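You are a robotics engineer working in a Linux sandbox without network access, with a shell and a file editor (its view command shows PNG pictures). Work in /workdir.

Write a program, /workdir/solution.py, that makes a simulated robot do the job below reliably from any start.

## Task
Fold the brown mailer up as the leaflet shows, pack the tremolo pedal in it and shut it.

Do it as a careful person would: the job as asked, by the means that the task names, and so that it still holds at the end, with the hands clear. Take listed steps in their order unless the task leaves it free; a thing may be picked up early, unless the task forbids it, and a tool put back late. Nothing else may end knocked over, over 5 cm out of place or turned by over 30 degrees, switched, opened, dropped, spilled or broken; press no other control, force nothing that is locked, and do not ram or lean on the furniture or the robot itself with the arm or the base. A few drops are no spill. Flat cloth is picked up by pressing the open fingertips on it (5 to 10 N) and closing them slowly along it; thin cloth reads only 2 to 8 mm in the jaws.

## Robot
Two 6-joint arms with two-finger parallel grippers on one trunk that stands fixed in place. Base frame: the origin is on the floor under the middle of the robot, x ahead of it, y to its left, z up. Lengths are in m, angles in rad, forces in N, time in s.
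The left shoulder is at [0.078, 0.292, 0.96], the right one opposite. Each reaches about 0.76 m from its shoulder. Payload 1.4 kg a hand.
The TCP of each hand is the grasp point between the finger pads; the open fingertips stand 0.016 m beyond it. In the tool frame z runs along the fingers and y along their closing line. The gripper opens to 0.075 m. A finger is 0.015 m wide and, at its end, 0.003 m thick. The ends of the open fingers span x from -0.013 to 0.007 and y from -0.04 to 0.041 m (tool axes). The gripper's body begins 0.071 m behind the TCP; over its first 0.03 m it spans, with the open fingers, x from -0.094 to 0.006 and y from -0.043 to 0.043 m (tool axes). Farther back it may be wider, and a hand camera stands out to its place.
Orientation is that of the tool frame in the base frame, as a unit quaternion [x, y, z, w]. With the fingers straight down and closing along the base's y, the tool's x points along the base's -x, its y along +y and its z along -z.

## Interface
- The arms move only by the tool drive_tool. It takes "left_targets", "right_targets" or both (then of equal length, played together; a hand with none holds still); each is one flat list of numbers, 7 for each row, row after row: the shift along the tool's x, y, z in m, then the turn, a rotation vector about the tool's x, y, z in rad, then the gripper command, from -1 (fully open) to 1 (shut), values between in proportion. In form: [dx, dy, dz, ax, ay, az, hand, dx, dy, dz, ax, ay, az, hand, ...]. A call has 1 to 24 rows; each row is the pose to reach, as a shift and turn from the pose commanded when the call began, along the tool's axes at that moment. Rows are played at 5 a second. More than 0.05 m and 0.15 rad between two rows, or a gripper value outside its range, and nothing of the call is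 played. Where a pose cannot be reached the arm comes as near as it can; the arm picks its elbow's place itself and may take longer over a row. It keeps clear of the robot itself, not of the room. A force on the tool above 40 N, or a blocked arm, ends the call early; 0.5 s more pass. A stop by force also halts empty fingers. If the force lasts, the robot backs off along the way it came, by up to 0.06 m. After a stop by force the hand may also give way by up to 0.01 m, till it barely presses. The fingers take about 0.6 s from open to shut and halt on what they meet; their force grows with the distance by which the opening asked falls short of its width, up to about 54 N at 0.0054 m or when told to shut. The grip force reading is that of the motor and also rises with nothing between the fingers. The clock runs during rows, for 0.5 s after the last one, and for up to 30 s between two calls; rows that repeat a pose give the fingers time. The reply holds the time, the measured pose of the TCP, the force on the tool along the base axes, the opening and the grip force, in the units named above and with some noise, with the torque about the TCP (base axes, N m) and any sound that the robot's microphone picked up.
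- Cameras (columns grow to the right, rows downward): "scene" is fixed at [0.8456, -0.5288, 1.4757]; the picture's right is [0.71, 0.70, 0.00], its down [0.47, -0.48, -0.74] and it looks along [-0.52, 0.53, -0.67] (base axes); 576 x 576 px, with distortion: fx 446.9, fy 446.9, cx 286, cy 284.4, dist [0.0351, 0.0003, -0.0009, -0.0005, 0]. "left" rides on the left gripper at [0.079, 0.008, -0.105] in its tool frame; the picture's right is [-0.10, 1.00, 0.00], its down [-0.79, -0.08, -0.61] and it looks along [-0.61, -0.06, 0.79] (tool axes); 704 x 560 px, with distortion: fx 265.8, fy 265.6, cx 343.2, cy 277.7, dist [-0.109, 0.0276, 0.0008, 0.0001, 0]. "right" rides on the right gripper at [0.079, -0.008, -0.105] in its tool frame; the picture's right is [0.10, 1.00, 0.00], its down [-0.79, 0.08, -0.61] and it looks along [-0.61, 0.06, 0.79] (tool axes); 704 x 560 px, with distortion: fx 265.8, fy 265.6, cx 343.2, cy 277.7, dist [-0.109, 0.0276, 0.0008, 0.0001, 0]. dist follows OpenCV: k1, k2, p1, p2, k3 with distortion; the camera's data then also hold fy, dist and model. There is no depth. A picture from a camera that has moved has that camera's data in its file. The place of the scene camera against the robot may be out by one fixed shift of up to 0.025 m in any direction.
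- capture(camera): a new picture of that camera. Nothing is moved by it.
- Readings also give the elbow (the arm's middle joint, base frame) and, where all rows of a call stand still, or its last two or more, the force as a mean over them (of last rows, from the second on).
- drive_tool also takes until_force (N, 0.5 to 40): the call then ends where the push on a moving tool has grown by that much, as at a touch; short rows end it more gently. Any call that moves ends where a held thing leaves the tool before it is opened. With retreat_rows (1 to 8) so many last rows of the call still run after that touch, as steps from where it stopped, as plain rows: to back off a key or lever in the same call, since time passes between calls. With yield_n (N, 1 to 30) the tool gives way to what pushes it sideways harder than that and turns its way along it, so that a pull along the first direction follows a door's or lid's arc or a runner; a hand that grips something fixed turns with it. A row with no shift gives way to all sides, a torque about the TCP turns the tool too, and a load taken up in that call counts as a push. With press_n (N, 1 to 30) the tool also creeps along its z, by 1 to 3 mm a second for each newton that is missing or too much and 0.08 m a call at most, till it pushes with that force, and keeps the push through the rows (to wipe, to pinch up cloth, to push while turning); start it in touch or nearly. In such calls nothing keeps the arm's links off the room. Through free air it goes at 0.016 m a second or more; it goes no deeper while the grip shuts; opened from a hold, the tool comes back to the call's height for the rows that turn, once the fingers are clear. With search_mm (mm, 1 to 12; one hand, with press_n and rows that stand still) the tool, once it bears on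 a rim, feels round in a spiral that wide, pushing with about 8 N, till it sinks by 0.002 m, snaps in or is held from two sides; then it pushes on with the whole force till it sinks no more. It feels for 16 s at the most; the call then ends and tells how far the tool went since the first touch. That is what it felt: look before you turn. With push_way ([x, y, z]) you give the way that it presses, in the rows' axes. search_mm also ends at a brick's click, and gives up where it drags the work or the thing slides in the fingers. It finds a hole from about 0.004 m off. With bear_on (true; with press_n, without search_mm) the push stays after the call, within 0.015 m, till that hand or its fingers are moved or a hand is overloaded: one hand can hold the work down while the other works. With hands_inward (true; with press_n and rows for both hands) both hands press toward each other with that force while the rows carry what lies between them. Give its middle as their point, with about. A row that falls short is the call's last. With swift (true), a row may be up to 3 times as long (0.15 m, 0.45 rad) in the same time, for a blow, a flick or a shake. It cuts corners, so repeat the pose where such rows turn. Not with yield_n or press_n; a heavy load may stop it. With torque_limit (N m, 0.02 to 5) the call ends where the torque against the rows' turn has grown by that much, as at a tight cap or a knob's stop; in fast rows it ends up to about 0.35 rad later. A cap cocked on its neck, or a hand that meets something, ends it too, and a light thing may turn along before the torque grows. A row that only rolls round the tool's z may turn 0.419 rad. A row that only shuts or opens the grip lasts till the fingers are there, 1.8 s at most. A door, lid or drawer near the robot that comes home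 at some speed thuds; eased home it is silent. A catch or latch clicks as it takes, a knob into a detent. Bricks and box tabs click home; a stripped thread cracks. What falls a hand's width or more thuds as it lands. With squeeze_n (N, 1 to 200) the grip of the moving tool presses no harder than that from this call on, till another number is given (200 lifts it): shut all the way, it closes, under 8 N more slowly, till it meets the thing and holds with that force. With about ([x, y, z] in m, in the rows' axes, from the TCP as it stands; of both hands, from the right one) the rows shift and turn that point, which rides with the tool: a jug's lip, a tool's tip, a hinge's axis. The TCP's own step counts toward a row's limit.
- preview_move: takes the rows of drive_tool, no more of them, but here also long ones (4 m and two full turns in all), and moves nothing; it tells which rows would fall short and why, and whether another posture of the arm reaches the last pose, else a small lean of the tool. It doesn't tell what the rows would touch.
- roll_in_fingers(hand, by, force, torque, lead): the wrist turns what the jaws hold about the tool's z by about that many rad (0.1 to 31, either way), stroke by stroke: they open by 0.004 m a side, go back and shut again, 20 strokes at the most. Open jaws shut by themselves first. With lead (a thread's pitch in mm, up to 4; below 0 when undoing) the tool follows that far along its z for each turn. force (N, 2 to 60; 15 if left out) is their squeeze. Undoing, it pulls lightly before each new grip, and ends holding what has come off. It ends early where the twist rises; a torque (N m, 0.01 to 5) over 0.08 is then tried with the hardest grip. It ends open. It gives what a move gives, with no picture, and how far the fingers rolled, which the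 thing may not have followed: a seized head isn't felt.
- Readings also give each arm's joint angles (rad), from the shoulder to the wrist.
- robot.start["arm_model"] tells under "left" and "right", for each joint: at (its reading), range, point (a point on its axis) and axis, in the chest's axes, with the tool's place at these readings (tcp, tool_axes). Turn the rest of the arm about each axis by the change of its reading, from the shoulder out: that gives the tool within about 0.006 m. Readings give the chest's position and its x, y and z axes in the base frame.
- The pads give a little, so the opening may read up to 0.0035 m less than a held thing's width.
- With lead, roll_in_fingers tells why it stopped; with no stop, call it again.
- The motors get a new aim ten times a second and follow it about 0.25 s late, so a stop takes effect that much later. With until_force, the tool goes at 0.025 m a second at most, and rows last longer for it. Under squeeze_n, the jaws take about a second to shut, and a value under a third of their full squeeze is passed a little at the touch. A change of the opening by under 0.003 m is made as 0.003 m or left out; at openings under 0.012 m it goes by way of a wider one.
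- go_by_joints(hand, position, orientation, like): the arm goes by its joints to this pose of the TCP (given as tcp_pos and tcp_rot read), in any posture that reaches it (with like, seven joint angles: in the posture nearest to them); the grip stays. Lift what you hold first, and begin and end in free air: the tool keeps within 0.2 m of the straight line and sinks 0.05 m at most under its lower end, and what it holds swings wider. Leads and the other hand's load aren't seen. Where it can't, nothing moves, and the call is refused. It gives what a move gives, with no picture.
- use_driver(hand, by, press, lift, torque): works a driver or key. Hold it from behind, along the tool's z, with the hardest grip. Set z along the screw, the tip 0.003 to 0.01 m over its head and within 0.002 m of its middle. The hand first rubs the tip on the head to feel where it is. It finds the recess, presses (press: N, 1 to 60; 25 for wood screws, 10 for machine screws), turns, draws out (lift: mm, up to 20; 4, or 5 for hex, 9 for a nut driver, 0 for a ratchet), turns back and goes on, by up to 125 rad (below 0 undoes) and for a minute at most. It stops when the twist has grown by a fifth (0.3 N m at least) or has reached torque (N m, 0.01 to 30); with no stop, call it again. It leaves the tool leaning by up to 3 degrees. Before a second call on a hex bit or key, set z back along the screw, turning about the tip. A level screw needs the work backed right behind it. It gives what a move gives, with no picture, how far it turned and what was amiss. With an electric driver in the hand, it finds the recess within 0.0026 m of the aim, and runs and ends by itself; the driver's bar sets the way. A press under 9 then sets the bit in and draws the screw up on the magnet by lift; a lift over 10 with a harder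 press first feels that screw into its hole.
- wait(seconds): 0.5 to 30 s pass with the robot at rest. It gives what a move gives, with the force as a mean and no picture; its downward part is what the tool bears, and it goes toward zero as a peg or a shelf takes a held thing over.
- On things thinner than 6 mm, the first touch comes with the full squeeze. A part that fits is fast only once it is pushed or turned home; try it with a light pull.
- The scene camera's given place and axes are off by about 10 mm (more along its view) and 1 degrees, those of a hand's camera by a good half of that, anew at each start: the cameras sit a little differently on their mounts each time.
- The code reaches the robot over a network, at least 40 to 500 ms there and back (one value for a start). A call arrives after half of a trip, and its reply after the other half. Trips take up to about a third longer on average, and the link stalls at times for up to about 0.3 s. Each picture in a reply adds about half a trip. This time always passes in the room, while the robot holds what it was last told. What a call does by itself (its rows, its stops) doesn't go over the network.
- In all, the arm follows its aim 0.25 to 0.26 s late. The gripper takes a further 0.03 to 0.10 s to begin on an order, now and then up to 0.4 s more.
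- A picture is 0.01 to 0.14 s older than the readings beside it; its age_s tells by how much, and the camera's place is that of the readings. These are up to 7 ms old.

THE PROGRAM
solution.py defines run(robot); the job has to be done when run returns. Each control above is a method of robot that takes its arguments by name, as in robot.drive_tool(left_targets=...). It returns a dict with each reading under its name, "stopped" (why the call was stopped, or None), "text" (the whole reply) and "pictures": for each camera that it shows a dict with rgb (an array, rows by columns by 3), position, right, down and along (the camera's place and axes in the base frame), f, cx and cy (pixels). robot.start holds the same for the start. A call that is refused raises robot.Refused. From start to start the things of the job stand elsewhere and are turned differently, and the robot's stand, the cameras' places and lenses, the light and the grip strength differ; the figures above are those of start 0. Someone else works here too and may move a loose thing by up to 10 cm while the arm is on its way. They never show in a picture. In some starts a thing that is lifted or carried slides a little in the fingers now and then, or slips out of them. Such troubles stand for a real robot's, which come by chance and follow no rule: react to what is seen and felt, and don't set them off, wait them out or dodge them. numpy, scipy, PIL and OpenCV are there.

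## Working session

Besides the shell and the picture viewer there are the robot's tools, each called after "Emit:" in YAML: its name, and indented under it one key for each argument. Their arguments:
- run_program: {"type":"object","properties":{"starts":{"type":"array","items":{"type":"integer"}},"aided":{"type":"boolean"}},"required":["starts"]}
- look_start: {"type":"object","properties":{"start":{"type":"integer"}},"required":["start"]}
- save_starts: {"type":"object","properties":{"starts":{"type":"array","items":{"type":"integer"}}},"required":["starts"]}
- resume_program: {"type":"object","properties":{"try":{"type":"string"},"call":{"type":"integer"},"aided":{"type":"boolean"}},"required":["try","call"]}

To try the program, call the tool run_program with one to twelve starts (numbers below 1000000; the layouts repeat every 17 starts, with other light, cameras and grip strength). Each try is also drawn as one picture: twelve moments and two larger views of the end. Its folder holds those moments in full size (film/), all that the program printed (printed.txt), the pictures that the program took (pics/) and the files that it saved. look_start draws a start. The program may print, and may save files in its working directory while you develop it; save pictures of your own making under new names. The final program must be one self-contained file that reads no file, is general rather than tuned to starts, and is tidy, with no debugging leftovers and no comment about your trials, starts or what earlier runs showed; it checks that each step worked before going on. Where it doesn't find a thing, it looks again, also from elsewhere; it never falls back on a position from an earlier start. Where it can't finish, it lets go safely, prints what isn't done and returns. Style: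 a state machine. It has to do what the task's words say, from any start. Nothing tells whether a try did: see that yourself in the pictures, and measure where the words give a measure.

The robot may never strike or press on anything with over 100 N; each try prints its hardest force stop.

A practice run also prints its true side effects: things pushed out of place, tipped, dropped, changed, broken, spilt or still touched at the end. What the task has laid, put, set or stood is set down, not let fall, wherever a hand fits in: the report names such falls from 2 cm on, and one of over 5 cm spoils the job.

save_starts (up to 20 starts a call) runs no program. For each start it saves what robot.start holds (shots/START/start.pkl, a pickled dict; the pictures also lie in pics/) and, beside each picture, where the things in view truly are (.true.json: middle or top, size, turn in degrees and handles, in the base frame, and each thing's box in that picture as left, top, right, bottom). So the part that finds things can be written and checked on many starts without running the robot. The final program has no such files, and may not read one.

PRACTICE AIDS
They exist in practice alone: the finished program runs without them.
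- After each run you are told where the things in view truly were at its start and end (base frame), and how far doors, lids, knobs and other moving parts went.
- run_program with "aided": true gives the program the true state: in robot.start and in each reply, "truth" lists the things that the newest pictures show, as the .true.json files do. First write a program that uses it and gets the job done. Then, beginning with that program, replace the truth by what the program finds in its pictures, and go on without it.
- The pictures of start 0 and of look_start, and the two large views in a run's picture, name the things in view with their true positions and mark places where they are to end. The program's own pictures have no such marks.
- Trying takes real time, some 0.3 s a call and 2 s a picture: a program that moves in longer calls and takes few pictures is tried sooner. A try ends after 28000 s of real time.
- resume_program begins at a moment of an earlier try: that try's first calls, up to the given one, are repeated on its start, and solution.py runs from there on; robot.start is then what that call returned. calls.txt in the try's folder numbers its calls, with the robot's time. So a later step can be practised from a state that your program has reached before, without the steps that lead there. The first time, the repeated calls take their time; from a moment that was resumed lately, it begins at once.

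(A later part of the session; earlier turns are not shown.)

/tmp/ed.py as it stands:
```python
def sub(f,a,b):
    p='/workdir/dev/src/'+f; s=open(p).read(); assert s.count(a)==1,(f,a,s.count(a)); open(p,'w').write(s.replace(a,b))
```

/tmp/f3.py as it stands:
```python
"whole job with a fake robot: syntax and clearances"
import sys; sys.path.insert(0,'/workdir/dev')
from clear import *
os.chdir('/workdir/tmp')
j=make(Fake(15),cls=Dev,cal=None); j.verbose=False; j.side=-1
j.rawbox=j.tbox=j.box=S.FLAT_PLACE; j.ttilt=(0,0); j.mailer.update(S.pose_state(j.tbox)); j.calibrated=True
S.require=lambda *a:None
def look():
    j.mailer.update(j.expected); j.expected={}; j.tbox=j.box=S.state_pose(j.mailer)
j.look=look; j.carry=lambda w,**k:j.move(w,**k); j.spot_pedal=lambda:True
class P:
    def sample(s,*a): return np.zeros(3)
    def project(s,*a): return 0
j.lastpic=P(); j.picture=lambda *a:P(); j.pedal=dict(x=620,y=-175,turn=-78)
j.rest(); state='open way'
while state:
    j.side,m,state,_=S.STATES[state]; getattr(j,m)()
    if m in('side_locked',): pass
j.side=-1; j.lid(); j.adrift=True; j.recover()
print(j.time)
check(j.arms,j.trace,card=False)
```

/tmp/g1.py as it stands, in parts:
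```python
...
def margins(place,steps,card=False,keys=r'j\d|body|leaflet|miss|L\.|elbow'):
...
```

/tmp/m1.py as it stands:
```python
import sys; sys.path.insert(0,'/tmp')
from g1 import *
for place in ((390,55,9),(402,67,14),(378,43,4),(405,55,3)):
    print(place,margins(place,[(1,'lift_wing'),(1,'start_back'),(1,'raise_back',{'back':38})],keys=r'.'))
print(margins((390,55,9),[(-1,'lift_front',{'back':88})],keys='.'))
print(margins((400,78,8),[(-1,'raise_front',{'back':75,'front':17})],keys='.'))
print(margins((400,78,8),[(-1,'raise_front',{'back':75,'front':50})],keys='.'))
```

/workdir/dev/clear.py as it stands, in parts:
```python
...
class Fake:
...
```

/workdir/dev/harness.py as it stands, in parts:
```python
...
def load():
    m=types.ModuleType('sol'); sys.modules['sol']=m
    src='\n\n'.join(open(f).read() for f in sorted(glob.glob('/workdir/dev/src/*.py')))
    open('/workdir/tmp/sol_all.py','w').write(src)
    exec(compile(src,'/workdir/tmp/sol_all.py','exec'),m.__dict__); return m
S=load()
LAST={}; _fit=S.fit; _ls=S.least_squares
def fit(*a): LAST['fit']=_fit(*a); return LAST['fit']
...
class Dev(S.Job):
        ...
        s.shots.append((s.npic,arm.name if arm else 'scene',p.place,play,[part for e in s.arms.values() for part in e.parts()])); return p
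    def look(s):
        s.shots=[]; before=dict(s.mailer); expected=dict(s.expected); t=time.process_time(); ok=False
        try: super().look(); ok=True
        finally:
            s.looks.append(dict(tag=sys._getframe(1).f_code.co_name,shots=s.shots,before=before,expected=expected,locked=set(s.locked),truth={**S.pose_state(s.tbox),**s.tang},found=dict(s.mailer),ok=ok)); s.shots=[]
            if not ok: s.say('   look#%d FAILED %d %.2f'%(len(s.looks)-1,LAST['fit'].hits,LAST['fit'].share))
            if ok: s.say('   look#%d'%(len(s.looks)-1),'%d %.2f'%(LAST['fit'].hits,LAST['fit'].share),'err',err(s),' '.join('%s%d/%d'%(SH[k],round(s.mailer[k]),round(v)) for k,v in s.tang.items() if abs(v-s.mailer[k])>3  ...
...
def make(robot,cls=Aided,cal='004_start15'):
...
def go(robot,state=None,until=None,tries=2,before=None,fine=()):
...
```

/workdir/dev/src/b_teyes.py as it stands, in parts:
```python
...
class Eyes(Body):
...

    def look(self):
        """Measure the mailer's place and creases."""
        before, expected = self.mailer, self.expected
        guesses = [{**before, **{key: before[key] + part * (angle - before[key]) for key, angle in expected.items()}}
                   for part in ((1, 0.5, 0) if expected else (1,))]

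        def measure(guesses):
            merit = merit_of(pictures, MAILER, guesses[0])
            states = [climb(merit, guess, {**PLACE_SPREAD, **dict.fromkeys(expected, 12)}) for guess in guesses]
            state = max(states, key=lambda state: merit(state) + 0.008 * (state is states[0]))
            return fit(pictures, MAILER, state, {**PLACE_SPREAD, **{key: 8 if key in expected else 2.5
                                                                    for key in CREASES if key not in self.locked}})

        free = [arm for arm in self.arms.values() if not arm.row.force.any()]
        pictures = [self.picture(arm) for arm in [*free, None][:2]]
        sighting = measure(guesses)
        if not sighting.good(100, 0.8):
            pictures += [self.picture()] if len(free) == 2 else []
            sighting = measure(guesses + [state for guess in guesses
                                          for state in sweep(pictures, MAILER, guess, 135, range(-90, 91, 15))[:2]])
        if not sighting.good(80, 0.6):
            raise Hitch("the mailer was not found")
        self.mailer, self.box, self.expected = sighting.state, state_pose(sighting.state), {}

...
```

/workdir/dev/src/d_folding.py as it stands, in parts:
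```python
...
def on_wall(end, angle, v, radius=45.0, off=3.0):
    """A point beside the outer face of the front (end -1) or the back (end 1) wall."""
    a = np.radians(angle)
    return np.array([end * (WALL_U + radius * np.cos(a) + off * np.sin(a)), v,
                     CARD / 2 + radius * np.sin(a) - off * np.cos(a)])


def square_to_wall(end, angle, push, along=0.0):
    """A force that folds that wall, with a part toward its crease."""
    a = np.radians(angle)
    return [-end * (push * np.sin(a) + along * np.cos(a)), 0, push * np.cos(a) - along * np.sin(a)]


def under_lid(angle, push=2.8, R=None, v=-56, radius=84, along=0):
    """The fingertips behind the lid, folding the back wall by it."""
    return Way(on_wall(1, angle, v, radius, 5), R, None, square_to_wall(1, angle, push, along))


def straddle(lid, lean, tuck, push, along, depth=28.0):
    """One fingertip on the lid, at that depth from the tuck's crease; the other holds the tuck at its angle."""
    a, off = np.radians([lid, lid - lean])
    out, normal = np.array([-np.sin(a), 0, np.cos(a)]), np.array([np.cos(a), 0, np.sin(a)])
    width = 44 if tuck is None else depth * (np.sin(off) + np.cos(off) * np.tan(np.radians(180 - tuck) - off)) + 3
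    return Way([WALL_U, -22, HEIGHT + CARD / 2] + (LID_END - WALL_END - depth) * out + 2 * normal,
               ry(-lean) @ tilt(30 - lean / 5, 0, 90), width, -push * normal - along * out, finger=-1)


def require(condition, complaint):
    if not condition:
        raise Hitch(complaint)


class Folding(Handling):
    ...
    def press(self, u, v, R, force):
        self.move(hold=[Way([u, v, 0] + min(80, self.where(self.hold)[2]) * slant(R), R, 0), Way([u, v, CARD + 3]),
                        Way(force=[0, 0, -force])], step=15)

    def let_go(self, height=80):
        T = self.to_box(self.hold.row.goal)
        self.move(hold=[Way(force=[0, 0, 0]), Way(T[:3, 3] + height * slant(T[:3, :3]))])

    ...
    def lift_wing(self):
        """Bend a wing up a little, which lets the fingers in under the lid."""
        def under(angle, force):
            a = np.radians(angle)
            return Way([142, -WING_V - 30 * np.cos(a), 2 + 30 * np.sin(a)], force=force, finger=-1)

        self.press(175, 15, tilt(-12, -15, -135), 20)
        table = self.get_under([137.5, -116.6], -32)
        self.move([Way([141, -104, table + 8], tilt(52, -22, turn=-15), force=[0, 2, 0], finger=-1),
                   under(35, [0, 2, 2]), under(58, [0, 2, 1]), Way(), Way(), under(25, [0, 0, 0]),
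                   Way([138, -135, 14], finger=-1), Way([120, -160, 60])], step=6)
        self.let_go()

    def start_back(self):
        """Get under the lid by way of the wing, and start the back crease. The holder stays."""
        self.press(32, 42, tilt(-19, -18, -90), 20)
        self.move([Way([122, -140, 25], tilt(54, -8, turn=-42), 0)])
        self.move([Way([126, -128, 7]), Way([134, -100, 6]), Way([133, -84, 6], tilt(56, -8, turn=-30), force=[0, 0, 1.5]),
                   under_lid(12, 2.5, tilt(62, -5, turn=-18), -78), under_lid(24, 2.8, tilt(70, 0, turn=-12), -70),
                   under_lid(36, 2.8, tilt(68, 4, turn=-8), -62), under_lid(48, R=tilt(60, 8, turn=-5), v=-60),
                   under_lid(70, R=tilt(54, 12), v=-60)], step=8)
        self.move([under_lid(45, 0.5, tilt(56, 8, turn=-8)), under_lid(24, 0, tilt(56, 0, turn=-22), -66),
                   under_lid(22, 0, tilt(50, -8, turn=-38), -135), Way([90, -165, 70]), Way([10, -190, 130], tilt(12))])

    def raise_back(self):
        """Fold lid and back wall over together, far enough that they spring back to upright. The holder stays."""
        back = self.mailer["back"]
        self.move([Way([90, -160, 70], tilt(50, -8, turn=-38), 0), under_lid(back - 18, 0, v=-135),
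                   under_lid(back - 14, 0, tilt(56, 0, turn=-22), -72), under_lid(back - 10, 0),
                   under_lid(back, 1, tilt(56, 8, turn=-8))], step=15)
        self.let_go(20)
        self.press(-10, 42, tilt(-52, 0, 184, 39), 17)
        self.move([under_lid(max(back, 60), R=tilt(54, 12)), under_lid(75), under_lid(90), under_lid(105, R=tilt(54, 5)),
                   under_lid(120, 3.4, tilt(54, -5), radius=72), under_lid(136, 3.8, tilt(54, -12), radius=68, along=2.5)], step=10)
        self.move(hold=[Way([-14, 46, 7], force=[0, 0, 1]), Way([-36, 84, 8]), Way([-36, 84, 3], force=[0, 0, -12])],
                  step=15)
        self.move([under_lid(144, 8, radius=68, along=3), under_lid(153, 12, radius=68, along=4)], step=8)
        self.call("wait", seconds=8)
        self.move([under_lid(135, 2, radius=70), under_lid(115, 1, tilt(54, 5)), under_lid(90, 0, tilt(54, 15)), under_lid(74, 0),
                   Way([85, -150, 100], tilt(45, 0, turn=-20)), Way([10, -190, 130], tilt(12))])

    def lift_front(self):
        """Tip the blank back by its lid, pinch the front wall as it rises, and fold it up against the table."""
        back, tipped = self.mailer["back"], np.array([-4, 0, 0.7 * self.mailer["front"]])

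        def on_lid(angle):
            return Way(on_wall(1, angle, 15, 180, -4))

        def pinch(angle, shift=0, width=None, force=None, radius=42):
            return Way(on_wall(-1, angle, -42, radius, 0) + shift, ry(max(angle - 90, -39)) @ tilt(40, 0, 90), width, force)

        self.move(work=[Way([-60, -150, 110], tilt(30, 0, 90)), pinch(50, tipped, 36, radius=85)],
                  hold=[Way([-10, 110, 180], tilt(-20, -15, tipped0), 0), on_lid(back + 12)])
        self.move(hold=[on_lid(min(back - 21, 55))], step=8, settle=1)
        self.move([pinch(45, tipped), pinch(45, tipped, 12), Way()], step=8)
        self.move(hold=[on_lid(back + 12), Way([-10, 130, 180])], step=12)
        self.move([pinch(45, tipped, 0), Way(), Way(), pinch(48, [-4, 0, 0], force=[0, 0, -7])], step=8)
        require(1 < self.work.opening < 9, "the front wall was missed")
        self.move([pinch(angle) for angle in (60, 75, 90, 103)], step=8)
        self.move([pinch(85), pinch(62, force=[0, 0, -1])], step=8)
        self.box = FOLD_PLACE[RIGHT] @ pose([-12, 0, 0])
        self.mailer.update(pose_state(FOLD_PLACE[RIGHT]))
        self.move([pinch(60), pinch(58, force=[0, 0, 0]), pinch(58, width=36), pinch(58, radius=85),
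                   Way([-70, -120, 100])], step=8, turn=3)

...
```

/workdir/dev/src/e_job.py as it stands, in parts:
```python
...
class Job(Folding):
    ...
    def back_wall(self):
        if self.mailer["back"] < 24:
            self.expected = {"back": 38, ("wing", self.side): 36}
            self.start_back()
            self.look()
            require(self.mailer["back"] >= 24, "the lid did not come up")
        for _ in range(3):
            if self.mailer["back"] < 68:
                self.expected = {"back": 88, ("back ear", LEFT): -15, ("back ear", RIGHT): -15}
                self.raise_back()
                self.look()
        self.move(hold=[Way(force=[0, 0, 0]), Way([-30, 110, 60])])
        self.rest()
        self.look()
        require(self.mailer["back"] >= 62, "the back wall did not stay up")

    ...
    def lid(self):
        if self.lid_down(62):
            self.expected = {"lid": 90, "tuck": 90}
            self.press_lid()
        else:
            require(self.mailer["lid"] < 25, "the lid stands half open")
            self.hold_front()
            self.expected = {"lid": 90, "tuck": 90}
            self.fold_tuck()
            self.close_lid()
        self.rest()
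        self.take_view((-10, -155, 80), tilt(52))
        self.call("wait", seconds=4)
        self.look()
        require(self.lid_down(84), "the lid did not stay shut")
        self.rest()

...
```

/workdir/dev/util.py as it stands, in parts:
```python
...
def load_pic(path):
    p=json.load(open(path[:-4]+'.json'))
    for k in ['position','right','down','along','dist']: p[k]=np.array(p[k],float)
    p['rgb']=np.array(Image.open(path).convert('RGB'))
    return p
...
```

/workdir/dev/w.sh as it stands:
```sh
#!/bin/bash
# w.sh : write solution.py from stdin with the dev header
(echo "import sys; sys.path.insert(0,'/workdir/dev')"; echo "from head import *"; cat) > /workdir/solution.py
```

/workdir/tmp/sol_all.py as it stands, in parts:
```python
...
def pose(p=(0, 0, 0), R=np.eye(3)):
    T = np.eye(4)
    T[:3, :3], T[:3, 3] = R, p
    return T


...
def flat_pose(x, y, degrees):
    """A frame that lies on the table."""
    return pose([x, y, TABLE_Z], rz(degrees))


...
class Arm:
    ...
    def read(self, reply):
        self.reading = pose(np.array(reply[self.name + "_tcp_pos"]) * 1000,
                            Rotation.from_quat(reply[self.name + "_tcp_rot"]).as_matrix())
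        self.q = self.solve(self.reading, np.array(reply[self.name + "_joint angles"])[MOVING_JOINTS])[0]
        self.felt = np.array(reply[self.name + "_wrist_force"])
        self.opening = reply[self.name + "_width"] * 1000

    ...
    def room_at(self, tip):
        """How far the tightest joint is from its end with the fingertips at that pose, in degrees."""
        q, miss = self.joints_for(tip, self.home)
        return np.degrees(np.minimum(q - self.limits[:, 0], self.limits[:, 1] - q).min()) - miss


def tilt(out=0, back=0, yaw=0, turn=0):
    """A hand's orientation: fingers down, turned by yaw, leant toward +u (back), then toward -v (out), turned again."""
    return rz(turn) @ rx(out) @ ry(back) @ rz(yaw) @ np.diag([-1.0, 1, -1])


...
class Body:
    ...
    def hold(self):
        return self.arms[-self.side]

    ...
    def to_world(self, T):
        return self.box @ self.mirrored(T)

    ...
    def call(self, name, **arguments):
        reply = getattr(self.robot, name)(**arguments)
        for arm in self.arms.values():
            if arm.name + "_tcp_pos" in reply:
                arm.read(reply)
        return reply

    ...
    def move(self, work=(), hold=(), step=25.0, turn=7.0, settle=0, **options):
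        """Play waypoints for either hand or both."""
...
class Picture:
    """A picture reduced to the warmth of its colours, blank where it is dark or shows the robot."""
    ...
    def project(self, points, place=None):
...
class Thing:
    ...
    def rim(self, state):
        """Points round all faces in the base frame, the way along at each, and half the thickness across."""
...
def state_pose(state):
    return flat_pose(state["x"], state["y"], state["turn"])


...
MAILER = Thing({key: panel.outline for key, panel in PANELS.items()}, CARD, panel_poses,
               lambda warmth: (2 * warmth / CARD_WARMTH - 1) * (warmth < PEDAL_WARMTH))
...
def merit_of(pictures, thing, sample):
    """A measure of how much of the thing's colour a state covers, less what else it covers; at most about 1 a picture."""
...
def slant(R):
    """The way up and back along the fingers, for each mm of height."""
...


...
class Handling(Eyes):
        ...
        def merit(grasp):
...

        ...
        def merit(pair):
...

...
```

```bash
cd /workdir; sed -i 's/tipped0/-90/' dev/src/d_folding.py; cat > /tmp/m2.py <<'E'
import sys; sys.path.insert(0,'/tmp')
from g1 import *
j=make(Fake(15),cls=Dev,cal=None); j.side=1
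print(np.degrees(j.hold.limits).round())
for u,v in ((172,20),(160,25)):
 for out,back in ((-12,-20),(-15,-27),(-20,-20)):
  o=''
  for yaw in (0,-45,-90,-180,-200,45,90):
    r=[]
    for place in ((390,55,9),(402,67,14),(378,43,4)):
        j.box=S.flat_pose(*place); R=S.tilt(out,back,yaw)
        r.append(min(j.hold.room_at(j.to_world(S.pose(np.array([u,v,0])+h*S.slant(R),R))) for h in (0,80)))
    o+=' %d:%s'%(yaw,np.round(r).astype(int).tolist())
  print(u,v,out,back,o)
E
python3 /tmp/m2.py
```

```text
[[-148.  173.]
 [ -88.  118.]
 [   2.  175.]
 [ -88.   88.]
 [   2.  178.]
 [-118.  118.]]
172 20 -12 -20  0:[-12, -38, 30] -45:[-17, -42, 20] -90:[26, -7, 43] -180:[-93, -89, -97] -200:[-71, -67, -76] 45:[24, -33, 45] 90:[3, 7, 0]
172 20 -15 -27  0:[37, -1, 52] -45:[33, -8, 51] -90:[47, 26, 54] -180:[-95, -91, -99] -200:[-73, -69, -78] 45:[47, 31, 43] 90:[1, 5, -2]
172 20 -20 -20  0:[1, -20, 46] -45:[26, -24, 43] -90:[37, 21, 52] -180:[-94, -90, -98] -200:[-73, -69, -77] 45:[40, -8, 44] 90:[2, 6, -2]
160 25 -12 -20  0:[-4, -32, 43] -45:[3, -29, 39] -90:[33, 13, 49] -180:[-93, -89, -98] -200:[-72, -67, -76] 45:[40, -5, 45] 90:[3, 7, -1]
160 25 -15 -27  0:[48, 14, 56] -45:[45, 2, 55] -90:[51, 41, 57] -180:[-95, -91, -100] -200:[-73, -69, -78] 45:[47, 44, 43] 90:[1, 5, -2]
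160 25 -20 -20  0:[30, -13, 51] -45:[28, -13, 51] -90:[48, 19, 56] -180:[-94, -90, -98] -200:[-73, -69, -77] 45:[47, 1, 44] 90:[2, 6, -2]
```

```bash
cd /workdir; sed -i 's/self.press(175, 15, tilt(-12, -15, -135), 20)/self.press(168, 22, tilt(-15, -27, 45), 19)/' dev/src/d_folding.py; python3 /tmp/m1.py;  dev/w.sh <<'E'
def run(robot):
    go(robot,until='right ears',tries=2,fine=('back wall',))
E
```

```text
(390, 55, 9) dev83 get_under:L.cam R.cam 6; get_under:cmd L.cam R.cam 2; lift_wing:l.f11 leaflet -2; lift_wing:l.plate leaflet -4; start_back:l.plate leaflet -12; start_back:l.m5 leaflet -16; raise_back:l.m5 leaflet -6
(402, 67, 14) dev84 get_under:l.f11 leaflet -10; get_under:l.plate leaflet -11; get_under:l.f-11 leaflet 0; get_under:L.cam R.cam 6; get_under:cmd L.cam R.cam 1; lift_wing:l.f11 leaflet -9; lift_wing:l.plate leaflet -11; start_back:l.plate leaflet -22; start_back:l.f11 leaflet -7; start_back:l.m6 leaflet -2; start_back:l.m5 leaflet -20; raise_back:l.plate leaflet -4; raise_back:l.m5 leaflet -14
(378, 43, 4) dev80 get_under:L.cam R.cam 6; get_under:cmd L.cam R.cam 1; start_back:l.plate leaflet -1; start_back:l.m5 leaflet -10
(405, 55, 3) dev83 get_under:l.f11 leaflet -10; get_under:l.plate leaflet -11; get_under:L.cam R.cam 6; get_under:cmd L.cam R.cam 3; lift_wing:l.f11 leaflet -18; lift_wing:l.plate leaflet -21; start_back:l.f11 leaflet -8; start_back:l.plate leaflet -25; start_back:l.m5 leaflet -41; start_back:l.cyl leaflet -4; start_back:l.m6 leaflet -18; raise_back:l.plate leaflet -13; raise_back:l.f11 leaflet -2; raise_back:l.m5 leaflet -24
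dev31 
dev45 
dev45 
```

```bash
cd /workdir; sed -i 's/self.press(168, 22, tilt(-15, -27, 45), 19)/self.press(163, 25, tilt(-17, -27, 5), 19)/' dev/src/d_folding.py; python3 /tmp/m1.py | sed -E 's/[a-z_]+:l\.[a-z0-9-]+ leaflet -?[0-9]+;? ?//g'
```

```text
(390, 55, 9) dev83 
(402, 67, 14) dev84 
(378, 43, 4) dev80 
(405, 55, 3) dev83 
dev31 
dev45 
dev45 
```

Emit:
resume_program:
  try: "087_start57"
  call: 132
  aided: true

```text
start 57: the program ran to its end; ended at 378 s after 61 calls; force stops 0; side effects: none; picture: runs/093_start57/film.png
truly, at the start (base frame, m): brown mailer middle [0.429, 0.17, 0.741], turned -67.0 degrees; tremolo pedal middle [0.464, -0.172, 0.756], turned 69.0 degrees; brown mailer inside top [0.433, 0.172, 0.743], turned -67.0 degrees; brown mailer left front ear middle [0.322, 0.232, 0.741], turned to -0.0 degrees (shut 90.0, open 0.0); brown mailer front wall middle [0.36, 0.14, 0.741], turned to 0.0 degrees (shut 90.0, open 0.0); brown mailer left outer wall middle [0.385, 0.273, 0.741], turned to -0.0 degrees (shut 90.0, open 0.0); brown mailer left wall top middle [0.372, 0.303, 0.741], turned to -0.0 degrees (shut 90.0, open 0.0); brown mailer left inner wall middle [0.359, 0.332, 0.741], turned to -0.0 degrees (shut 90.0, open 0.0); brown mailer left back ear middle [0.457, 0.291, 0.741], turned to 0.0 degrees (shut 90.0, open 0.0); brown mailer back wall middle [0.499, 0.2, 0.741], turned to -0.0 degrees (shut 90.0, open 0.0); brown mailer right front ear middle [0.401, 0.049, 0.741], turned to -0.0 degrees (shut 90.0, open 0.0); brown mailer right outer wall middle [0.474, 0.067, 0.741], turned to -0.0 degrees (shut 90.0, open 0.0); brown mailer right back ear middle [0.537, 0.108, 0.741],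 turned to 0.0 degrees (shut 90.0, open 0.0); brown mailer right wall top middle [0.487, 0.037, 0.741], turned to -0.0 degrees (shut 90.0, open 0.0); brown mailer left lid wing middle [0.529, 0.315, 0.741], turned to 0.0 degrees (shut 90.0, open 0.0); brown mailer lid middle [0.567, 0.23, 0.741], turned to -0.0 degrees (shut 90.0, open 0.0)
truly, at the end (base frame, m): brown mailer middle [0.411, 0.061, 0.741], turned -84.0 degrees; tremolo pedal middle [0.637, -0.176, 0.756], turned 10.0 degrees; brown mailer inside top [0.415, 0.061, 0.743], turned -84.0 degrees; brown mailer right front ear middle [0.37, -0.044, 0.769], turned to -13.3 degrees (shut 90.0, open 0.0); brown mailer left front ear middle [0.348, 0.154, 0.769], turned to -13.3 degrees (shut 90.0, open 0.0); brown mailer left inner wall middle [0.392, 0.236, 0.743], turned to 0.2 degrees (shut 90.0, open 0.0); brown mailer left wall top middle [0.396, 0.205, 0.742], turned to -0.1 degrees (shut 90.0, open 0.0); brown mailer right inner wall middle [0.431, -0.114, 0.743], turned to -0.0 degrees (shut 90.0, open 0.0); brown mailer right wall top middle [0.427, -0.083, 0.742], turned to -0.3 degrees (shut 90.0, open 0.0); brown mailer left lid wing middle [0.474, 0.159, 0.841], turned to 25.2 degrees (shut 90.0, open 0.0); brown mailer left outer wall middle [0.399, 0.173, 0.742], turned to 0.9 degrees (shut 90.0, open 0.0); brown mailer right outer wall middle [0.424, -0.051, 0.742], turned to 0.7 degrees (shut 90.0, open 0.0); brown mailer right lid wing middle [0.503, -0.023, 0.838], turned to -1.2 degrees (shut 90.0, open 0.0); brown mailer left back ear middle [0.459, 0.166, 0.766], turned to -8.0 degrees (shut 90.0, open 0.0); brown mailer right back ear middle [0.48, -0.032, 0.766], turned to -8.0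 degrees (shut 90.0, open 0.0); brown mailer front wall middle [0.364, 0.056, 0.77], turned to 87.2 degrees (shut 90.0, open 0.0)
truly, parts that move: brown mailer left front ear turns from 90 (shut) to 0 (open) degrees: -0 at the start, -28 to -0 on the way, -13.3 at the end; brown mailer front wall turns from 90 (shut) to 0 (open) degrees: 0 at the start, 0 to 147 on the way, 87.2 at the end; brown mailer left outer wall turns from 90 (shut) to 0 (open) degrees: -0 at the start, -0 to 0.9 on the way, 0.9 at the end; brown mailer left wall top turns from 90 (shut) to 0 (open) degrees: -0 at the start, -0.4 to -0 on the way, -0.1 at the end; brown mailer left inner wall turns from 90 (shut) to 0 (open) degrees: -0 at the start, -0 to 0.4 on the way, 0.2 at the end; brown mailer left back ear turns from 90 (shut) to 0 (open) degrees: 0 at the start, -19.9 to 0.3 on the way, -8 at the end; brown mailer back wall turns from 90 (shut) to 0 (open) degrees: -0 at the start, -0 to 143.5 on the way, 70.2 at the end; brown mailer right front ear turns from 90 (shut) to 0 (open) degrees: -0 at the start, -28 to 1.1 on the way, -13.3 at the end
```

```bash
cd /workdir; cut -c1-170 runs/093_start57/log.txt
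```

```text
133 press: R[156,27,-4] F[-1,1,23] w0 
134 get_under: L[132,-123,9] F[0,0,0] w40 
135 get_under: L[132,-123,0] F[2,-1,8] w40 
136 get_under: g2 L[141,-109,2] F[-3,-4,0] w40 
137 get_under: L[141,-110,9] F[-2,-3,-1] w40 lw11
139 lift_wing: L[121,-158,58] F[1,1,-1] w40 lw21
140 let_go: R[126,44,82] F[4,-1,-1] w0 
   look#0 271 0.97 err [3.1, -0.9, -0.2] lw21/21 2.0s
== open way call 143 t=228 wall=62 lw21
145 press: R[24,46,-2] F[-2,1,25] w0 box[-3,1,0,0,0] 
146 start_back: L[122,-137,25] F[0,0,1] w0 box[-3,1,0,0,0] 
148 start_back: L[80,-65,76] F[2,-6,0] w0 box[1,1,-3,0,0] B72 lw22 L3
149 start_back: L[9,-188,130] F[0,0,1] w0 box[1,1,-3,0,0] B30 L1
   look#1 298 0.99 err [-0.7, -0.3, -0.2] B30/30 lw20/22 1.6s
152 raise_back: L[121,-57,37] F[-3,-3,-2] w0 box[3,1,-2,0,0] B38 lw48 L-1
153 let_go: R[29,47,22] F[0,-1,0] w0 box[-10,-16,-2,1,2] B36 rfe1 ro1 lw29 L0
154 press: R[-13,44,-1] F[-2,1,16] w0 box[-9,-16,-3,0,0] lw32
155 raise_back: L[7,-57,49] F[2,-3,4] w0 box[-9,-16,-2,0,0] B129 lw28 L-4
156 raise_back: R[-37,81,2] F[-5,2,17] w0 box[-11,-18,-2,0,0] B132 lw26 L-1
157 raise_back: L[-8,-56,36] F[3,-2,12] w0 box[-11,-18,-2,0,0] lbe-15 B142 ro0 rbe-15 lw28 L-8 rw-9
159 raise_back: L[9,-188,128] F[0,0,-1] w0 box[-11,-18,-1,0,0] lbe-8 B84 rbe-8 lw26 L0 rw-1
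   look#2 306 0.94 err [-0.4, 0.5, -0.5] lbe-6/-8 B84/84 rbe-8/-8 2.2s
162 back_wall: R[-30,108,59] F[1,0,-1] w0 
163 rest: L[0,-175,115] F[0,0,-1] w0 R[1,174,114] F[-3,0,0] w0 
   look#3 496 0.93 err [-0.6, 0.7, -0.4]  1.3s
== back wall call 166 t=297 wall=208 lbe-8 B84 rbe-8 lw26
167 lift_front: R[-106,-38,67] F[0,-1,1] w36 L[23,14,182] F[-1,2,-1] w0 
168 lift_front: L[147,14,154] F[-2,2,0] w0 box[4,0,0,18,16] B74
169 lift_front: g10 R[-77,-38,32] F[-2,0,2] w14 box[4,0,-1,10,9] F13 B66
170 lift_front: L[-11,130,179] F[1,-1,-1] w0 box[5,1,-1,11,9] 
171 lift_front: g21 R[-78,-40,31] F[0,1,6] w3 box[-4,-1,-2,0,0] F48 B68
172 lift_front: g19 R[-39,-41,38] F[-2,-1,5] w3 F103
173 lift_front: g19 R[-67,-39,38] F[0,1,2] w3 box[-2,-1,-1,0,1] F63
174 lift_front: R[-69,-118,99] F[1,0,0] w36 box[-13,-3,-1,0,0] F51
175 rest: R[1,-174,114] F[-2,-1,0] w36 L[0,175,115] F[-1,1,0] w0 box[-13,-3,-1,0,0] 
   look#4 469 0.92 err [-1.2, -0.1, 0.3] F51/51 B69/69 1.4s
== start front wall call 178 t=338 wall=284 F51 lbe-8 B69 rbe-8 lw25
179 raise_fron: L[0,70,100] F[1,-1,1] w0 
180 press: L[26,42,2] F[-1,0,19] w0 
181 raise_fron: R[-105,-72,90] F[-1,0,0] w0 
182 raise_fron: R[-92,-36,22] F[-1,0,1] w0 L[29,43,3] F[0,0,16] w0 
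183 raise_fron: R[-18,-37,39] F[-2,0,4] w0 F132
184 raise_fron: L[30,42,4] F[0,0,12] w0 
185 raise_fron: R[-8,-36,27] F[-10,-8,18] w0 box[6,1,2,0,0] lfe-25 F146 rfe-25
187 raise_fron: R[-83,-56,81] F[1,0,-2] w0 box[6,1,2,0,0] lfe-13 F87 rfe-13
188 raise_fron: L[29,42,4] F[0,1,11] w0 box[6,1,2,0,0] 
189 let_go: L[8,61,87] F[1,-1,0] w0 box[6,1,2,0,0] 
190 take_view: R[-30,-160,108] F[-1,0,0] w0 L[-30,159,110] F[-1,0,0] w0 box[6,1,2,0,0] 
   look#5 308 0.82 err [-0.6, -1.0, 0.2] lfe-12/-13 F88/87 rfe-12/-13 1.7s
== front wall call 193 t=378 wall=364 lfe-13 F87 lbe-8 B70 rfe-13 rbe-8 lw25
```

```bash
cd /workdir; python3 - <<'E'
s=open('/workdir/dev/src/d_folding.py').read()
a=s.index('def under_lid('); b=s.index('def straddle(')
s=s[:a]+'''def under_lid(angle, push=2.8, v=-56, radius=84, along=0):
    """The fingertips behind the lid, folding the back wall by it; the hand leans so that it clears wing and table."""
    out, back, turn = (np.interp(angle, (12, 24, 36, 48, 60, 90, 136), leans) for leans in
                       ((62, 70, 68, 60, 54, 54, 54), (-5, 0, 4, 8, 12, 12, -12), (-18, -14, -10, -6, 0, 0, 0)))
    return Way(on_wall(1, angle, v, radius, 5), tilt(out, back, 0, turn), 0, square_to_wall(1, angle, push, along))


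def beside_lid(angle):
    return Way(on_wall(1, angle, -135, 84, 5), tilt(50, -8, turn=-38), 0)


'''+s[b:]
a=s.index('    def start_back(self):'); b=s.index('    def lift_front(self):')
s=s[:a]+'''    def start_back(self):
        """Get under the lid by way of the wing, and start the back crease. The holder stays."""
        self.press(34, 42, tilt(-19, -18, -90), 18)
        self.move([Way([122, -140, 25], tilt(54, -8, turn=-42), 0)])
        self.move([Way([126, -128, 7]), Way([134, -100, 6]), Way([133, -84, 6], tilt(56, -8, turn=-30), force=[0, 0, 1.5]),
                   under_lid(12, 2.5, -78), under_lid(24, v=-70), under_lid(36, v=-64), under_lid(48, v=-62),
                   under_lid(60, v=-62), under_lid(74, v=-62)], step=8)
        self.move([under_lid(48, 0.5, -62), under_lid(24, 0, -68), beside_lid(22), Way([90, -165, 70]),
                   Way([10, -190, 130], tilt(12))])

    def raise_back(self):
        """Fold lid and back wall over together, far enough that they spring back to upright. The holder stays."""
        back = self.mailer["back"]
        self.move([Way([90, -165, 70], tilt(50, -8, turn=-38), 0), beside_lid(back - 16), under_lid(back - 14, 0, -68)],
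                  step=15)
        self.let_go(12)
        self.press(-10, 42, tilt(-52, 0, 184, 39), 17)
        self.move([*[under_lid(angle, 2.8 * (angle > back), -68) for angle in np.arange(back, 66, 12)], under_lid(75, v=-62),
                   under_lid(90), under_lid(105), under_lid(120, 3.4, radius=72), under_lid(136, 3.8, radius=68, along=2.5)],
                  step=10)
        self.move(hold=[Way([-14, 46, 7], force=[0, 0, 1]), Way([-36, 84, 8]), Way([-36, 84, 3], force=[0, 0, -12])],
                  step=15)
        self.move([under_lid(144, 8, radius=68, along=3), under_lid(153, 12, radius=68, along=4)], step=8)
        self.call("wait", seconds=8)
        self.move([under_lid(135, 2, radius=70), under_lid(115, 1), under_lid(90, 0), under_lid(74, 0),
                   Way([85, -150, 100], tilt(45, 0, turn=-20)), Way([10, -190, 130], tilt(12))])

'''+s[b:]
open('/workdir/dev/src/d_folding.py','w').write(s)
import sys; sys.path.insert(0,'/tmp')
from ed import sub
sub('e_job.py','if self.mailer["back"] < 24:','if self.mailer["back"] < 22:')
sub('e_job.py','require(self.mailer["back"] >= 24,','require(self.mailer["back"] >= 22,')
sub('e_job.py','{"back": 38, ("wing", self.side): 36}','{"back": 32, ("wing", self.side): 28}')
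E
cat > /tmp/m1.py <<'E'
import sys; sys.path.insert(0,'/tmp')
from g1 import *
for place,b in (((390,55,9),30),((390,55,9),22),((390,55,9),62),((402,67,14),30),((378,43,4),30),((405,55,3),30)):
    print(place,b,margins(place,[(1,'start_back'),(1,'raise_back',{'back':b})],keys=r'.'))
E
python3 /tmp/m1.py
```

```text
(390, 55, 9) 30 dev83 start_back:l.plate leaflet -11; start_back:l.m5 leaflet -12; raise_back:l.plate leaflet -7; raise_back:l.m5 leaflet -16
(390, 55, 9) 22 dev83 start_back:l.plate leaflet -11; start_back:l.m5 leaflet -12; raise_back:l.plate leaflet -10; raise_back:l.plate table 3; raise_back:l.m5 leaflet -16
(390, 55, 9) 62 dev83 start_back:l.plate leaflet -11; start_back:l.m5 leaflet -12; raise_back:l.m5 leaflet -15
(402, 67, 14) 30 dev84 start_back:l.plate leaflet -21; start_back:l.f11 leaflet -6; start_back:l.m5 leaflet -18; raise_back:l.f11 leaflet -3; raise_back:l.plate leaflet -18; raise_back:l.m5 leaflet -22
(378, 43, 4) 30 dev80 start_back:l.m5 leaflet -5; raise_back:l.m5 leaflet -9
(405, 55, 3) 30 dev83 start_back:l.f11 leaflet -7; start_back:l.plate leaflet -24; start_back:l.m5 leaflet -36; start_back:l.m6 leaflet -14; start_back:l.cyl leaflet -2; raise_back:l.f11 leaflet -9; raise_back:l.plate leaflet -21; raise_back:l.m5 leaflet -39; raise_back:l.m6 leaflet -14; raise_back:l.cyl leaflet -1
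```

```bash
cd /workdir; python3 - <<'E'
import sys; sys.path.insert(0,'/tmp')
from ed import sub
sub('d_folding.py','''        self.move([Way([90, -165, 70], tilt(50, -8, turn=-38), 0), beside_lid(back - 16), under_lid(back - 14, 0, -68)],
                  step=15)
''','''        low = max(back - 14, 12)
        self.move([Way([90, -165, 70], tilt(50, -8, turn=-38), 0), beside_lid(low), under_lid(low, 0, -68)], step=15)
''')
E
dev/w.sh <<'E'
def run(robot):
    go(robot,until='right ears',tries=2,fine=('back wall',))
E
cat /tmp/l1.py | head -40
```

```text
import sys; sys.path.insert(0,'/workdir/dev'); sys.path.insert(0,'/tmp')
from harness import *
from util import load_pic
def pics_of(run,L):
    files=sorted(glob.glob('/workdir/runs/%s/pics/*.png'%run),key=lambda s:int(os.path.basename(s).split('_')[0]))
    return [S.Picture(load_pic(files[n-1+OFF]),place,play,parts) for n,name,place,play,parts in L['shots']],[os.path.basename(files[n-1+OFF]) for n,*_ in L['shots']],[x[1] for x in L['shots']]
OFF=3
class J(S.Eyes):
    def __init__(s,pics,L):
        s.pics=list(pics); s.mailer=dict(L['before']); s.box=S.state_pose(s.mailer); s.locked=L['locked']
        n=sum(x[1]!='scene' for x in L['shots'][:2])
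        s.arms={k:types.SimpleNamespace(row=types.SimpleNamespace(force=np.array([k>=n]))) for k in (0,1)}
    def picture(s,*a): return s.pics.pop(0) if len(s.pics)>1 else s.pics[0]
_fit=S.fit; last=[None]
def fit(*a): last[0]=_fit(*a); return last[0]
S.fit=fit
def redo(run,i,L):
    pics,f,n=pics_of(run,L); assert all(a.split('_')[1][:-4]==b for a,b in zip(f,n)),(f,n)
    j=J(pics,L); t=time.process_time()
    try: j.look(L['expected']); ok=1
    except S.Hitch: ok=0
    T={**dict.fromkeys(S.CREASES,0),**L['truth']}; D=S.inverse(S.state_pose(T))@S.state_pose(j.mailer)
    print(run[4:],i,L['tag'][:9],'' if ok else 'FAIL',last[0].hits,'%.2f'%last[0].share,np.round([D[0,3],D[1,3],S.heading(D)]).astype(int).tolist(),' '.join('%s%d/%d'%(SH[k],round(j.mailer[k]),round(T[k])) for k in (L['expected'] or {})),'%.1fs'%(time.process_time()-t))
    return j,pics
if __name__=='__main__':
    for run in sys.argv[1:]:
        for i,L in enumerate(pickle.load(open('/workdir/runs/%s/looks.pkl'%run,'rb'))):
            if L['expected']: redo(run,i,L)
```

Emit:
resume_program:
  try: "087_start53"
  call: 143
  aided: true

```text
start 53: the program ran to its end; ended at 383 s after 50 calls; force stops 0; side effects: none; picture: runs/094_start53/film.png
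truly, at the start (base frame, m): brown mailer middle [0.364, 0.123, 0.741], turned -122.0 degrees; tremolo pedal middle [0.457, -0.13, 0.756], turned 81.0 degrees; brown mailer inside top [0.367, 0.12, 0.743], turned -122.0 degrees; brown mailer left front ear middle [0.354, 0.246, 0.741], turned to -0.0 degrees (shut 90.0, open 0.0); tremolo footswitch middle [0.46, -0.102, 0.778], slid to -0.0 (shut 0.0, open 0.003); tremolo rate knob middle [0.453, -0.156, 0.777], turned to 140.0 degrees (shut 0.0, open 270.0); brown mailer front wall middle [0.3, 0.162, 0.741], turned to 0.0 degrees (shut 90.0, open 0.0); brown mailer right inner wall middle [0.271, -0.027, 0.741], turned to -0.0 degrees (shut 90.0, open 0.0); brown mailer right wall top middle [0.287, 0.0, 0.741], turned to -0.0 degrees (shut 90.0, open 0.0); brown mailer left outer wall middle [0.423, 0.218, 0.741], turned to -0.0 degrees (shut 90.0, open 0.0); brown mailer right back ear middle [0.374, -0.001, 0.741], turned to 0.0 degrees (shut 90.0, open 0.0); brown mailer left wall top middle [0.44, 0.246, 0.741], turned to -0.0 degrees (shut 90.0, open 0.0); brown mailer right outer wall middle [0.304, 0.027, 0.741], turned to -0.0 degrees (shut 90.0, open 0.0); brown mailer right lid wing middle [0.441, -0.035, 0.741], turned to 0.0 degrees (shut 90.0, open 0.0); brown mailer left inner wall middle [0.457, 0.272, 0.741], turned to -0.0 degrees (shut 90.0, open 0.0); brown mailer right front ear middle [0.248, 0.077, 0.741], turned to -0.0 degrees (shut 90.0, open 0.0)
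truly, at the end (base frame, m): brown mailer middle [0.382, 0.082, 0.741], turned -81.0 degrees; tremolo pedal middle [0.606, -0.166, 0.756], turned 13.0 degrees; brown mailer inside top [0.386, 0.083, 0.743], turned -81.0 degrees; brown mailer right front ear middle [0.346, -0.024, 0.769], turned to -13.6 degrees (shut 90.0, open 0.0); brown mailer left front ear middle [0.315, 0.172, 0.769], turned to -13.6 degrees (shut 90.0, open 0.0); brown mailer left inner wall middle [0.354, 0.256, 0.743], turned to 0.2 degrees (shut 90.0, open 0.0); brown mailer right inner wall middle [0.411, -0.092, 0.742], turned to -0.1 degrees (shut 90.0, open 0.0); brown mailer left wall top middle [0.359, 0.225, 0.742], turned to -0.1 degrees (shut 90.0, open 0.0); brown mailer right wall top middle [0.406, -0.061, 0.742], turned to -0.3 degrees (shut 90.0, open 0.0); brown mailer left lid wing middle [0.436, 0.183, 0.842], turned to 23.2 degrees (shut 90.0, open 0.0); brown mailer right outer wall middle [0.4, -0.029, 0.742], turned to 0.7 degrees (shut 90.0, open 0.0); brown mailer left outer wall middle [0.364, 0.193, 0.742], turned to 0.8 degrees (shut 90.0, open 0.0); brown mailer right lid wing middle [0.473, 0.003, 0.839], turned to -1.2 degrees (shut 90.0, open 0.0); brown mailer left back ear middle [0.425, 0.19, 0.766], turned to -13.5 degrees (shut 90.0, open 0.0); brown mailer right back ear middle [0.456, -0.006, 0.766], turned to -13.6 degrees (shut 90.0, open 0.0); brown mailer front wall middle [0.335, 0.075, 0.77], turned to 87.3 degrees (shut 90.0, open 0.0)
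truly, parts that move: brown mailer left front ear turns from 90 (shut) to 0 (open) degrees: -0 at the start, -28.7 to 0.2 on the way, -13.6 at the end; tremolo footswitch slides from 0 (shut) to 3 (open) mm: -0 at the start, -0 to -0 on the way, -0 at the end; tremolo rate knob turns from 0 (shut) to 270 (open) degrees: 140 at the start, 140 to 140 on the way, 140 at the end; brown mailer front wall turns from 90 (shut) to 0 (open) degrees: 0 at the start, 0 to 147.1 on the way, 87.3 at the end; brown mailer right inner wall turns from 90 (shut) to 0 (open) degrees: -0 at the start, -0.1 to 0.5 on the way, -0.1 at the end; brown mailer right wall top turns from 90 (shut) to 0 (open) degrees: -0 at the start, -0.4 to -0 on the way, -0.3 at the end; brown mailer left outer wall turns from 90 (shut) to 0 (open) degrees: -0 at the start, -0.1 to 0.9 on the way, 0.8 at the end; brown mailer right back ear turns from 90 (shut) to 0 (open) degrees: 0 at the start, -36.9 to 0.2 on the way, -13.6 at the end
```

```bash
cd /workdir; cut -c1-150 runs/094_start53/log.txt
```

```text
145 press: R[28,45,2] F[-2,1,22] w0 
146 start_back: L[120,-140,25] F[-1,0,1] w0 
148 start_back: L[73,-66,75] F[4,-4,-1] w0 box[1,0,-2,0,0] B76 L4
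149 start_back: L[10,-190,131] F[-2,0,0] w0 box[1,0,-2,0,0] B32 L1
   look#0 248 0.98 err [-0.7, -0.2, 0.1] B33/32 lw23/24 1.8s
152 raise_back: L[128,-70,24] F[-2,-1,0] w0 lw26
153 let_go: R[33,42,17] F[1,0,0] w0 box[2,0,0,0,0] B31
154 press: R[-14,44,0] F[-1,2,15] w0 box[2,0,-1,0,0] lw25
155 raise_back: L[6,-55,54] F[4,0,5] w0 box[3,0,-1,0,0] rw-3 B134 L-5 lw23
156 raise_back: R[-38,82,2] F[-2,1,14] w0 box[-8,2,5,0,0] rw-1 B131 L0
157 raise_back: L[-11,-58,34] F[2,-5,14] w0 box[-9,2,5,0,0] rbe-20 lbe-20 B145
159 raise_back: L[9,-188,130] F[-1,0,-1] w0 box[-11,3,6,0,1] rbe-18 lbe-18 B88
   look#1 410 0.94 err [0.3, -0.4, 0.4] rbe-16/-18 lbe-16/-18 B88/88 1.4s
162 back_wall: R[-29,107,61] F[0,-1,-1] w0 
163 rest: L[-2,-174,114] F[1,0,1] w0 R[0,174,114] F[-2,0,0] w0 
   look#2 541 0.95 err [-0.6, -1.1, 0.3]  1.1s
== back wall call 166 t=301 wall=239 rbe-18 lbe-18 B88 lw23
167 lift_front: R[-106,-40,67] F[1,0,1] w36 L[10,16,180] F[0,1,0] w0 
168 lift_front: L[147,16,152] F[-1,1,-1] w0 box[6,1,0,20,19] B76
169 lift_front: g8 R[-77,-40,34] F[0,-1,1] w14 box[8,2,0,12,10] F9 rbe-11 lbe-12 B69
170 lift_front: L[-9,129,182] F[-1,0,0] w0 box[8,2,0,12,10] 
171 lift_front: g15 R[-80,-43,29] F[-1,0,5] w5 box[0,-2,-1,0,0] F41 rbe-13
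172 lift_front: g58 R[-34,-41,42] F[0,-2,11] w2 box[6,1,-1,0,0] F102 B72
173 lift_front: g58 R[-63,-39,41] F[0,0,1] w2 box[6,1,-1,0,0] F62
174 lift_front: R[-68,-117,101] F[0,1,0] w36 box[-7,0,-1,0,0] F50
175 rest: R[1,-174,115] F[-2,0,0] w36 L[-1,176,114] F[-1,0,0] w0 box[-7,0,-1,0,0] 
   look#3 476 0.94 err [-0.5, -0.6, -0.4] F51/50 B73/72 1.4s
== start front wall call 178 t=343 wall=362 F50 rbe-13 lbe-13 B72 lw23
179 raise_fron: L[0,70,100] F[0,0,0] w0 
180 press: L[25,47,1] F[-2,0,22] w0 
181 raise_fron: R[-103,-71,91] F[0,1,0] w0 
182 raise_fron: R[-90,-36,23] F[-1,0,1] w0 L[27,47,2] F[-1,1,16] w0 
183 raise_fron: R[-18,-38,40] F[-2,-1,5] w0 F131
184 raise_fron: L[28,46,2] F[-1,1,9] w0 
185 raise_fron: R[-7,-37,29] F[-8,-6,14] w0 box[5,0,1,0,0] lfe-26 F146 rfe-26
187 raise_fron: R[-83,-56,81] F[1,-1,-1] w0 box[5,1,1,0,0] lfe-14 F87 rfe-14
188 raise_fron: L[27,46,2] F[1,0,10] w0 box[5,1,1,0,0] 
189 let_go: L[10,62,86] F[0,0,-1] w0 box[5,0,1,0,0] 
190 take_view: R[-29,-159,109] F[-1,-1,1] w0 L[-30,161,111] F[-1,-1,0] w0 box[5,0,1,0,0] 
   look#4 377 0.90 err [0.1, -0.2, 0.0] lfe-12/-14 F88/87 rfe-12/-14 2.3s
== front wall call 193 t=383 wall=463 lfe-14 F87 rbe-14 rfe-14 lbe-14 B73 lw23
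```

```bash
cd /workdir; cat > /tmp/l3.py <<'E'
import sys; sys.path.insert(0,'/workdir/dev'); sys.path.insert(0,'/tmp')
from harness import *
from util import load_pic
from PIL import Image
def pics_of(run,L,OFF=3):
    files=sorted(glob.glob('/workdir/runs/%s/pics/*.png'%run),key=lambda s:int(os.path.basename(s).split('_')[0]))
    out=[]
    for n,name,place,play,parts in L['shots']:
        assert name in files[n-1+OFF],(name,files[n-1+OFF]); out.append(S.Picture(load_pic(files[n-1+OFF]),place,play,parts))
    return out
class J(S.Eyes):
    def __init__(s,pics,L):
        s.pics=list(pics); s.mailer=dict(L['before']); s.box=S.state_pose(s.mailer); s.locked=L['locked']; s.expected=dict(L['expected'])
        n=sum(x[1]!='scene' for x in L['shots'][:2])
        s.arms={k:types.SimpleNamespace(row=types.SimpleNamespace(force=np.array([k>=n]))) for k in (0,1)}
    def picture(s,*a): return s.pics.pop(0) if len(s.pics)>1 else s.pics[0]
def overlay(p,st):
    im=p.data['rgb'].copy()
    for q in p.project(S.MAILER.rim(st)[0]).astype(int):
        if 0<=q[1]<im.shape[0]-1 and 0<=q[0]<im.shape[1]-1: im[q[1]:q[1]+2,q[0]:q[0]+2]=(255,0,0)
    return im
if __name__=='__main__':
    run=sys.argv[1]; L=pickle.load(open('/workdir/runs/%s/looks.pkl'%run,'rb'))[int(sys.argv[2])]
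    pics=pics_of(run,L); T={**dict.fromkeys(S.CREASES,0),**L['truth']}
    m=S.merit_of(pics,S.MAILER,T); print(m(T),m(L['found']),{k:(round(L['before'][k]),v) for k,v in L['expected'].items()})
    for st in (T,L['found']):
        f=S.fit(pics,S.MAILER,st,{**S.PLACE_SPREAD,'lid':8,'tuck':8}); print(f.hits,f.share,f.state['lid'],f.state['tuck'])
    Image.fromarray(np.hstack([overlay(p,L['found'])[:460] for p in pics[:2]])).save('/tmp/a.png')
E
python3 /tmp/l3.py 087_start55 28; awk '/== tuck/{p=1} p{print}' runs/087_start55/log.txt | head -24 | cut -c1-140 | tail -9
```

```text
1.7948848956628911 1.822425602448376 {'lid': (-1, 90), 'tuck': (40, 90)}
405 0.9204545454545454 93.94499788602873 88.4
366 0.9481865284974094 71.33087851011237 -14.630582754404173
345 rest: R[-3,-175,114] F[-2,0,0] w60 L[1,176,116] F[-1,1,0] w0 box[1,-4,-5,0,0] 
348 take_view: R[-9,-156,81] F[0,0,1] w0 L[-11,156,80] F[-1,-1,0] w0 box[1,-4,-5,0,0] 
   look#28 365 0.95 err [-0.0, 0.0, 0.1] L71/91 T-14/88 1.7s
!!!! HITCH lid the lid did not stay shut
352 withdraw: L[-26,-158,79] F[-1,0,0] w0 B91
353 withdraw: L[-28,-176,113] F[-1,0,0] w0 
354 withdraw: R[3,-152,80] F[-1,0,0] w0 
355 withdraw: R[2,-175,112] F[0,1,-1] w0 
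356 rest: R[0,-175,114] F[0,1,-1] w0 L[1,174,116] F[-2,0,1] w0 
```

View /tmp/a.png

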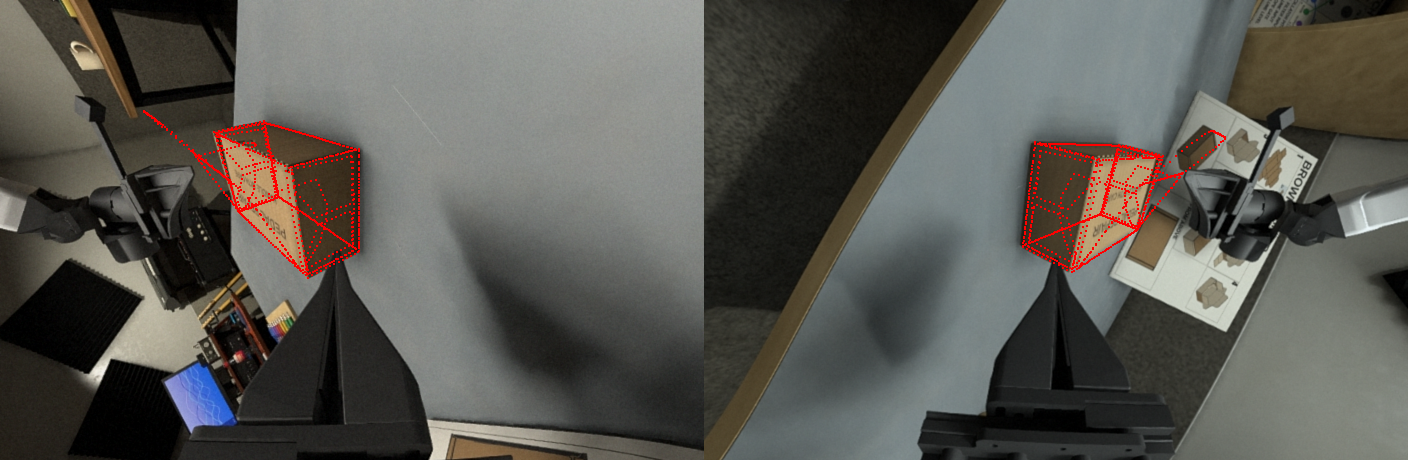

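```bash
cd /workdir; python3 - <<'E'
import sys; sys.path.insert(0,'/tmp')
from ed import sub
sub('b_teyes.py','''    def look(self):
        """Measure the mailer's place and creases."""''','''    def look(self, cameras=2):
        """Measure the mailer's place and creases."""''')
sub('b_teyes.py','''            state = max(states, key=lambda state: merit(state) + 0.008 * (state is states[0]))
''','''            state = max(states, key=lambda state: merit(state) + 0.006 * (state is states[0])
                        - 2e-4 * sum(abs(state[key] - angle) for key, angle in expected.items()))
''')
sub('b_teyes.py','''        free = [arm for arm in self.arms.values() if not arm.row.force.any()]
        pictures = [self.picture(arm) for arm in [*free, None][:2]]
''','''        eyes = [*(arm for arm in self.arms.values() if not arm.row.force.any()), None]
        pictures = [self.picture(arm) for arm in eyes[:cameras]]
''')
sub('b_teyes.py','''            pictures += [self.picture()] if len(free) == 2 else []
''','''            pictures += [self.picture(arm) for arm in eyes[cameras:]]
''')
sub('e_job.py','''        self.call("wait", seconds=4)
        self.look()
''','''        self.call("wait", seconds=4)
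        self.look(cameras=3)
''')
s=open('/workdir/dev/harness.py').read()
s=s.replace("def look(s):","def look(s,**k):").replace("try: super().look(); ok=True","try: super().look(**k); ok=True")
open('/workdir/dev/harness.py','w').write(s)
E
sed -i 's/^def look():/def look(**k):/' /tmp/f3.py
cat > /tmp/l4.py <<'E'
import sys; sys.path.insert(0,'/tmp')
from l3 import *
run='087_start55'; LL=pickle.load(open('/workdir/runs/%s/looks.pkl'%run,'rb')); L=LL[28]
pics=pics_of(run,L); sc=pics_of(run,LL[29])[-1]
for n in (2,3):
    j=J(pics+[sc],L); j.look(n); print(n,LAST['fit'].hits,LAST['fit'].share,j.mailer['lid'],j.mailer['tuck'])
T={**dict.fromkeys(S.CREASES,0),**L['truth']}; m=S.merit_of(pics+[sc],S.MAILER,T); print(m(T),m(L['found']))
E
python3 /tmp/l4.py; dev/w.sh <<'E'
def run(robot):
    go(robot,state='start front wall',until='right side up',tries=2,fine=('front wall',))
E
```

```text
2 365 0.9530026109660574 70.94604179019912 -13.640494611028519
3 433 0.9537444933920705 70.9784900548236 -13.744620944149318
1.8250914821988233 1.8525553152196903
```

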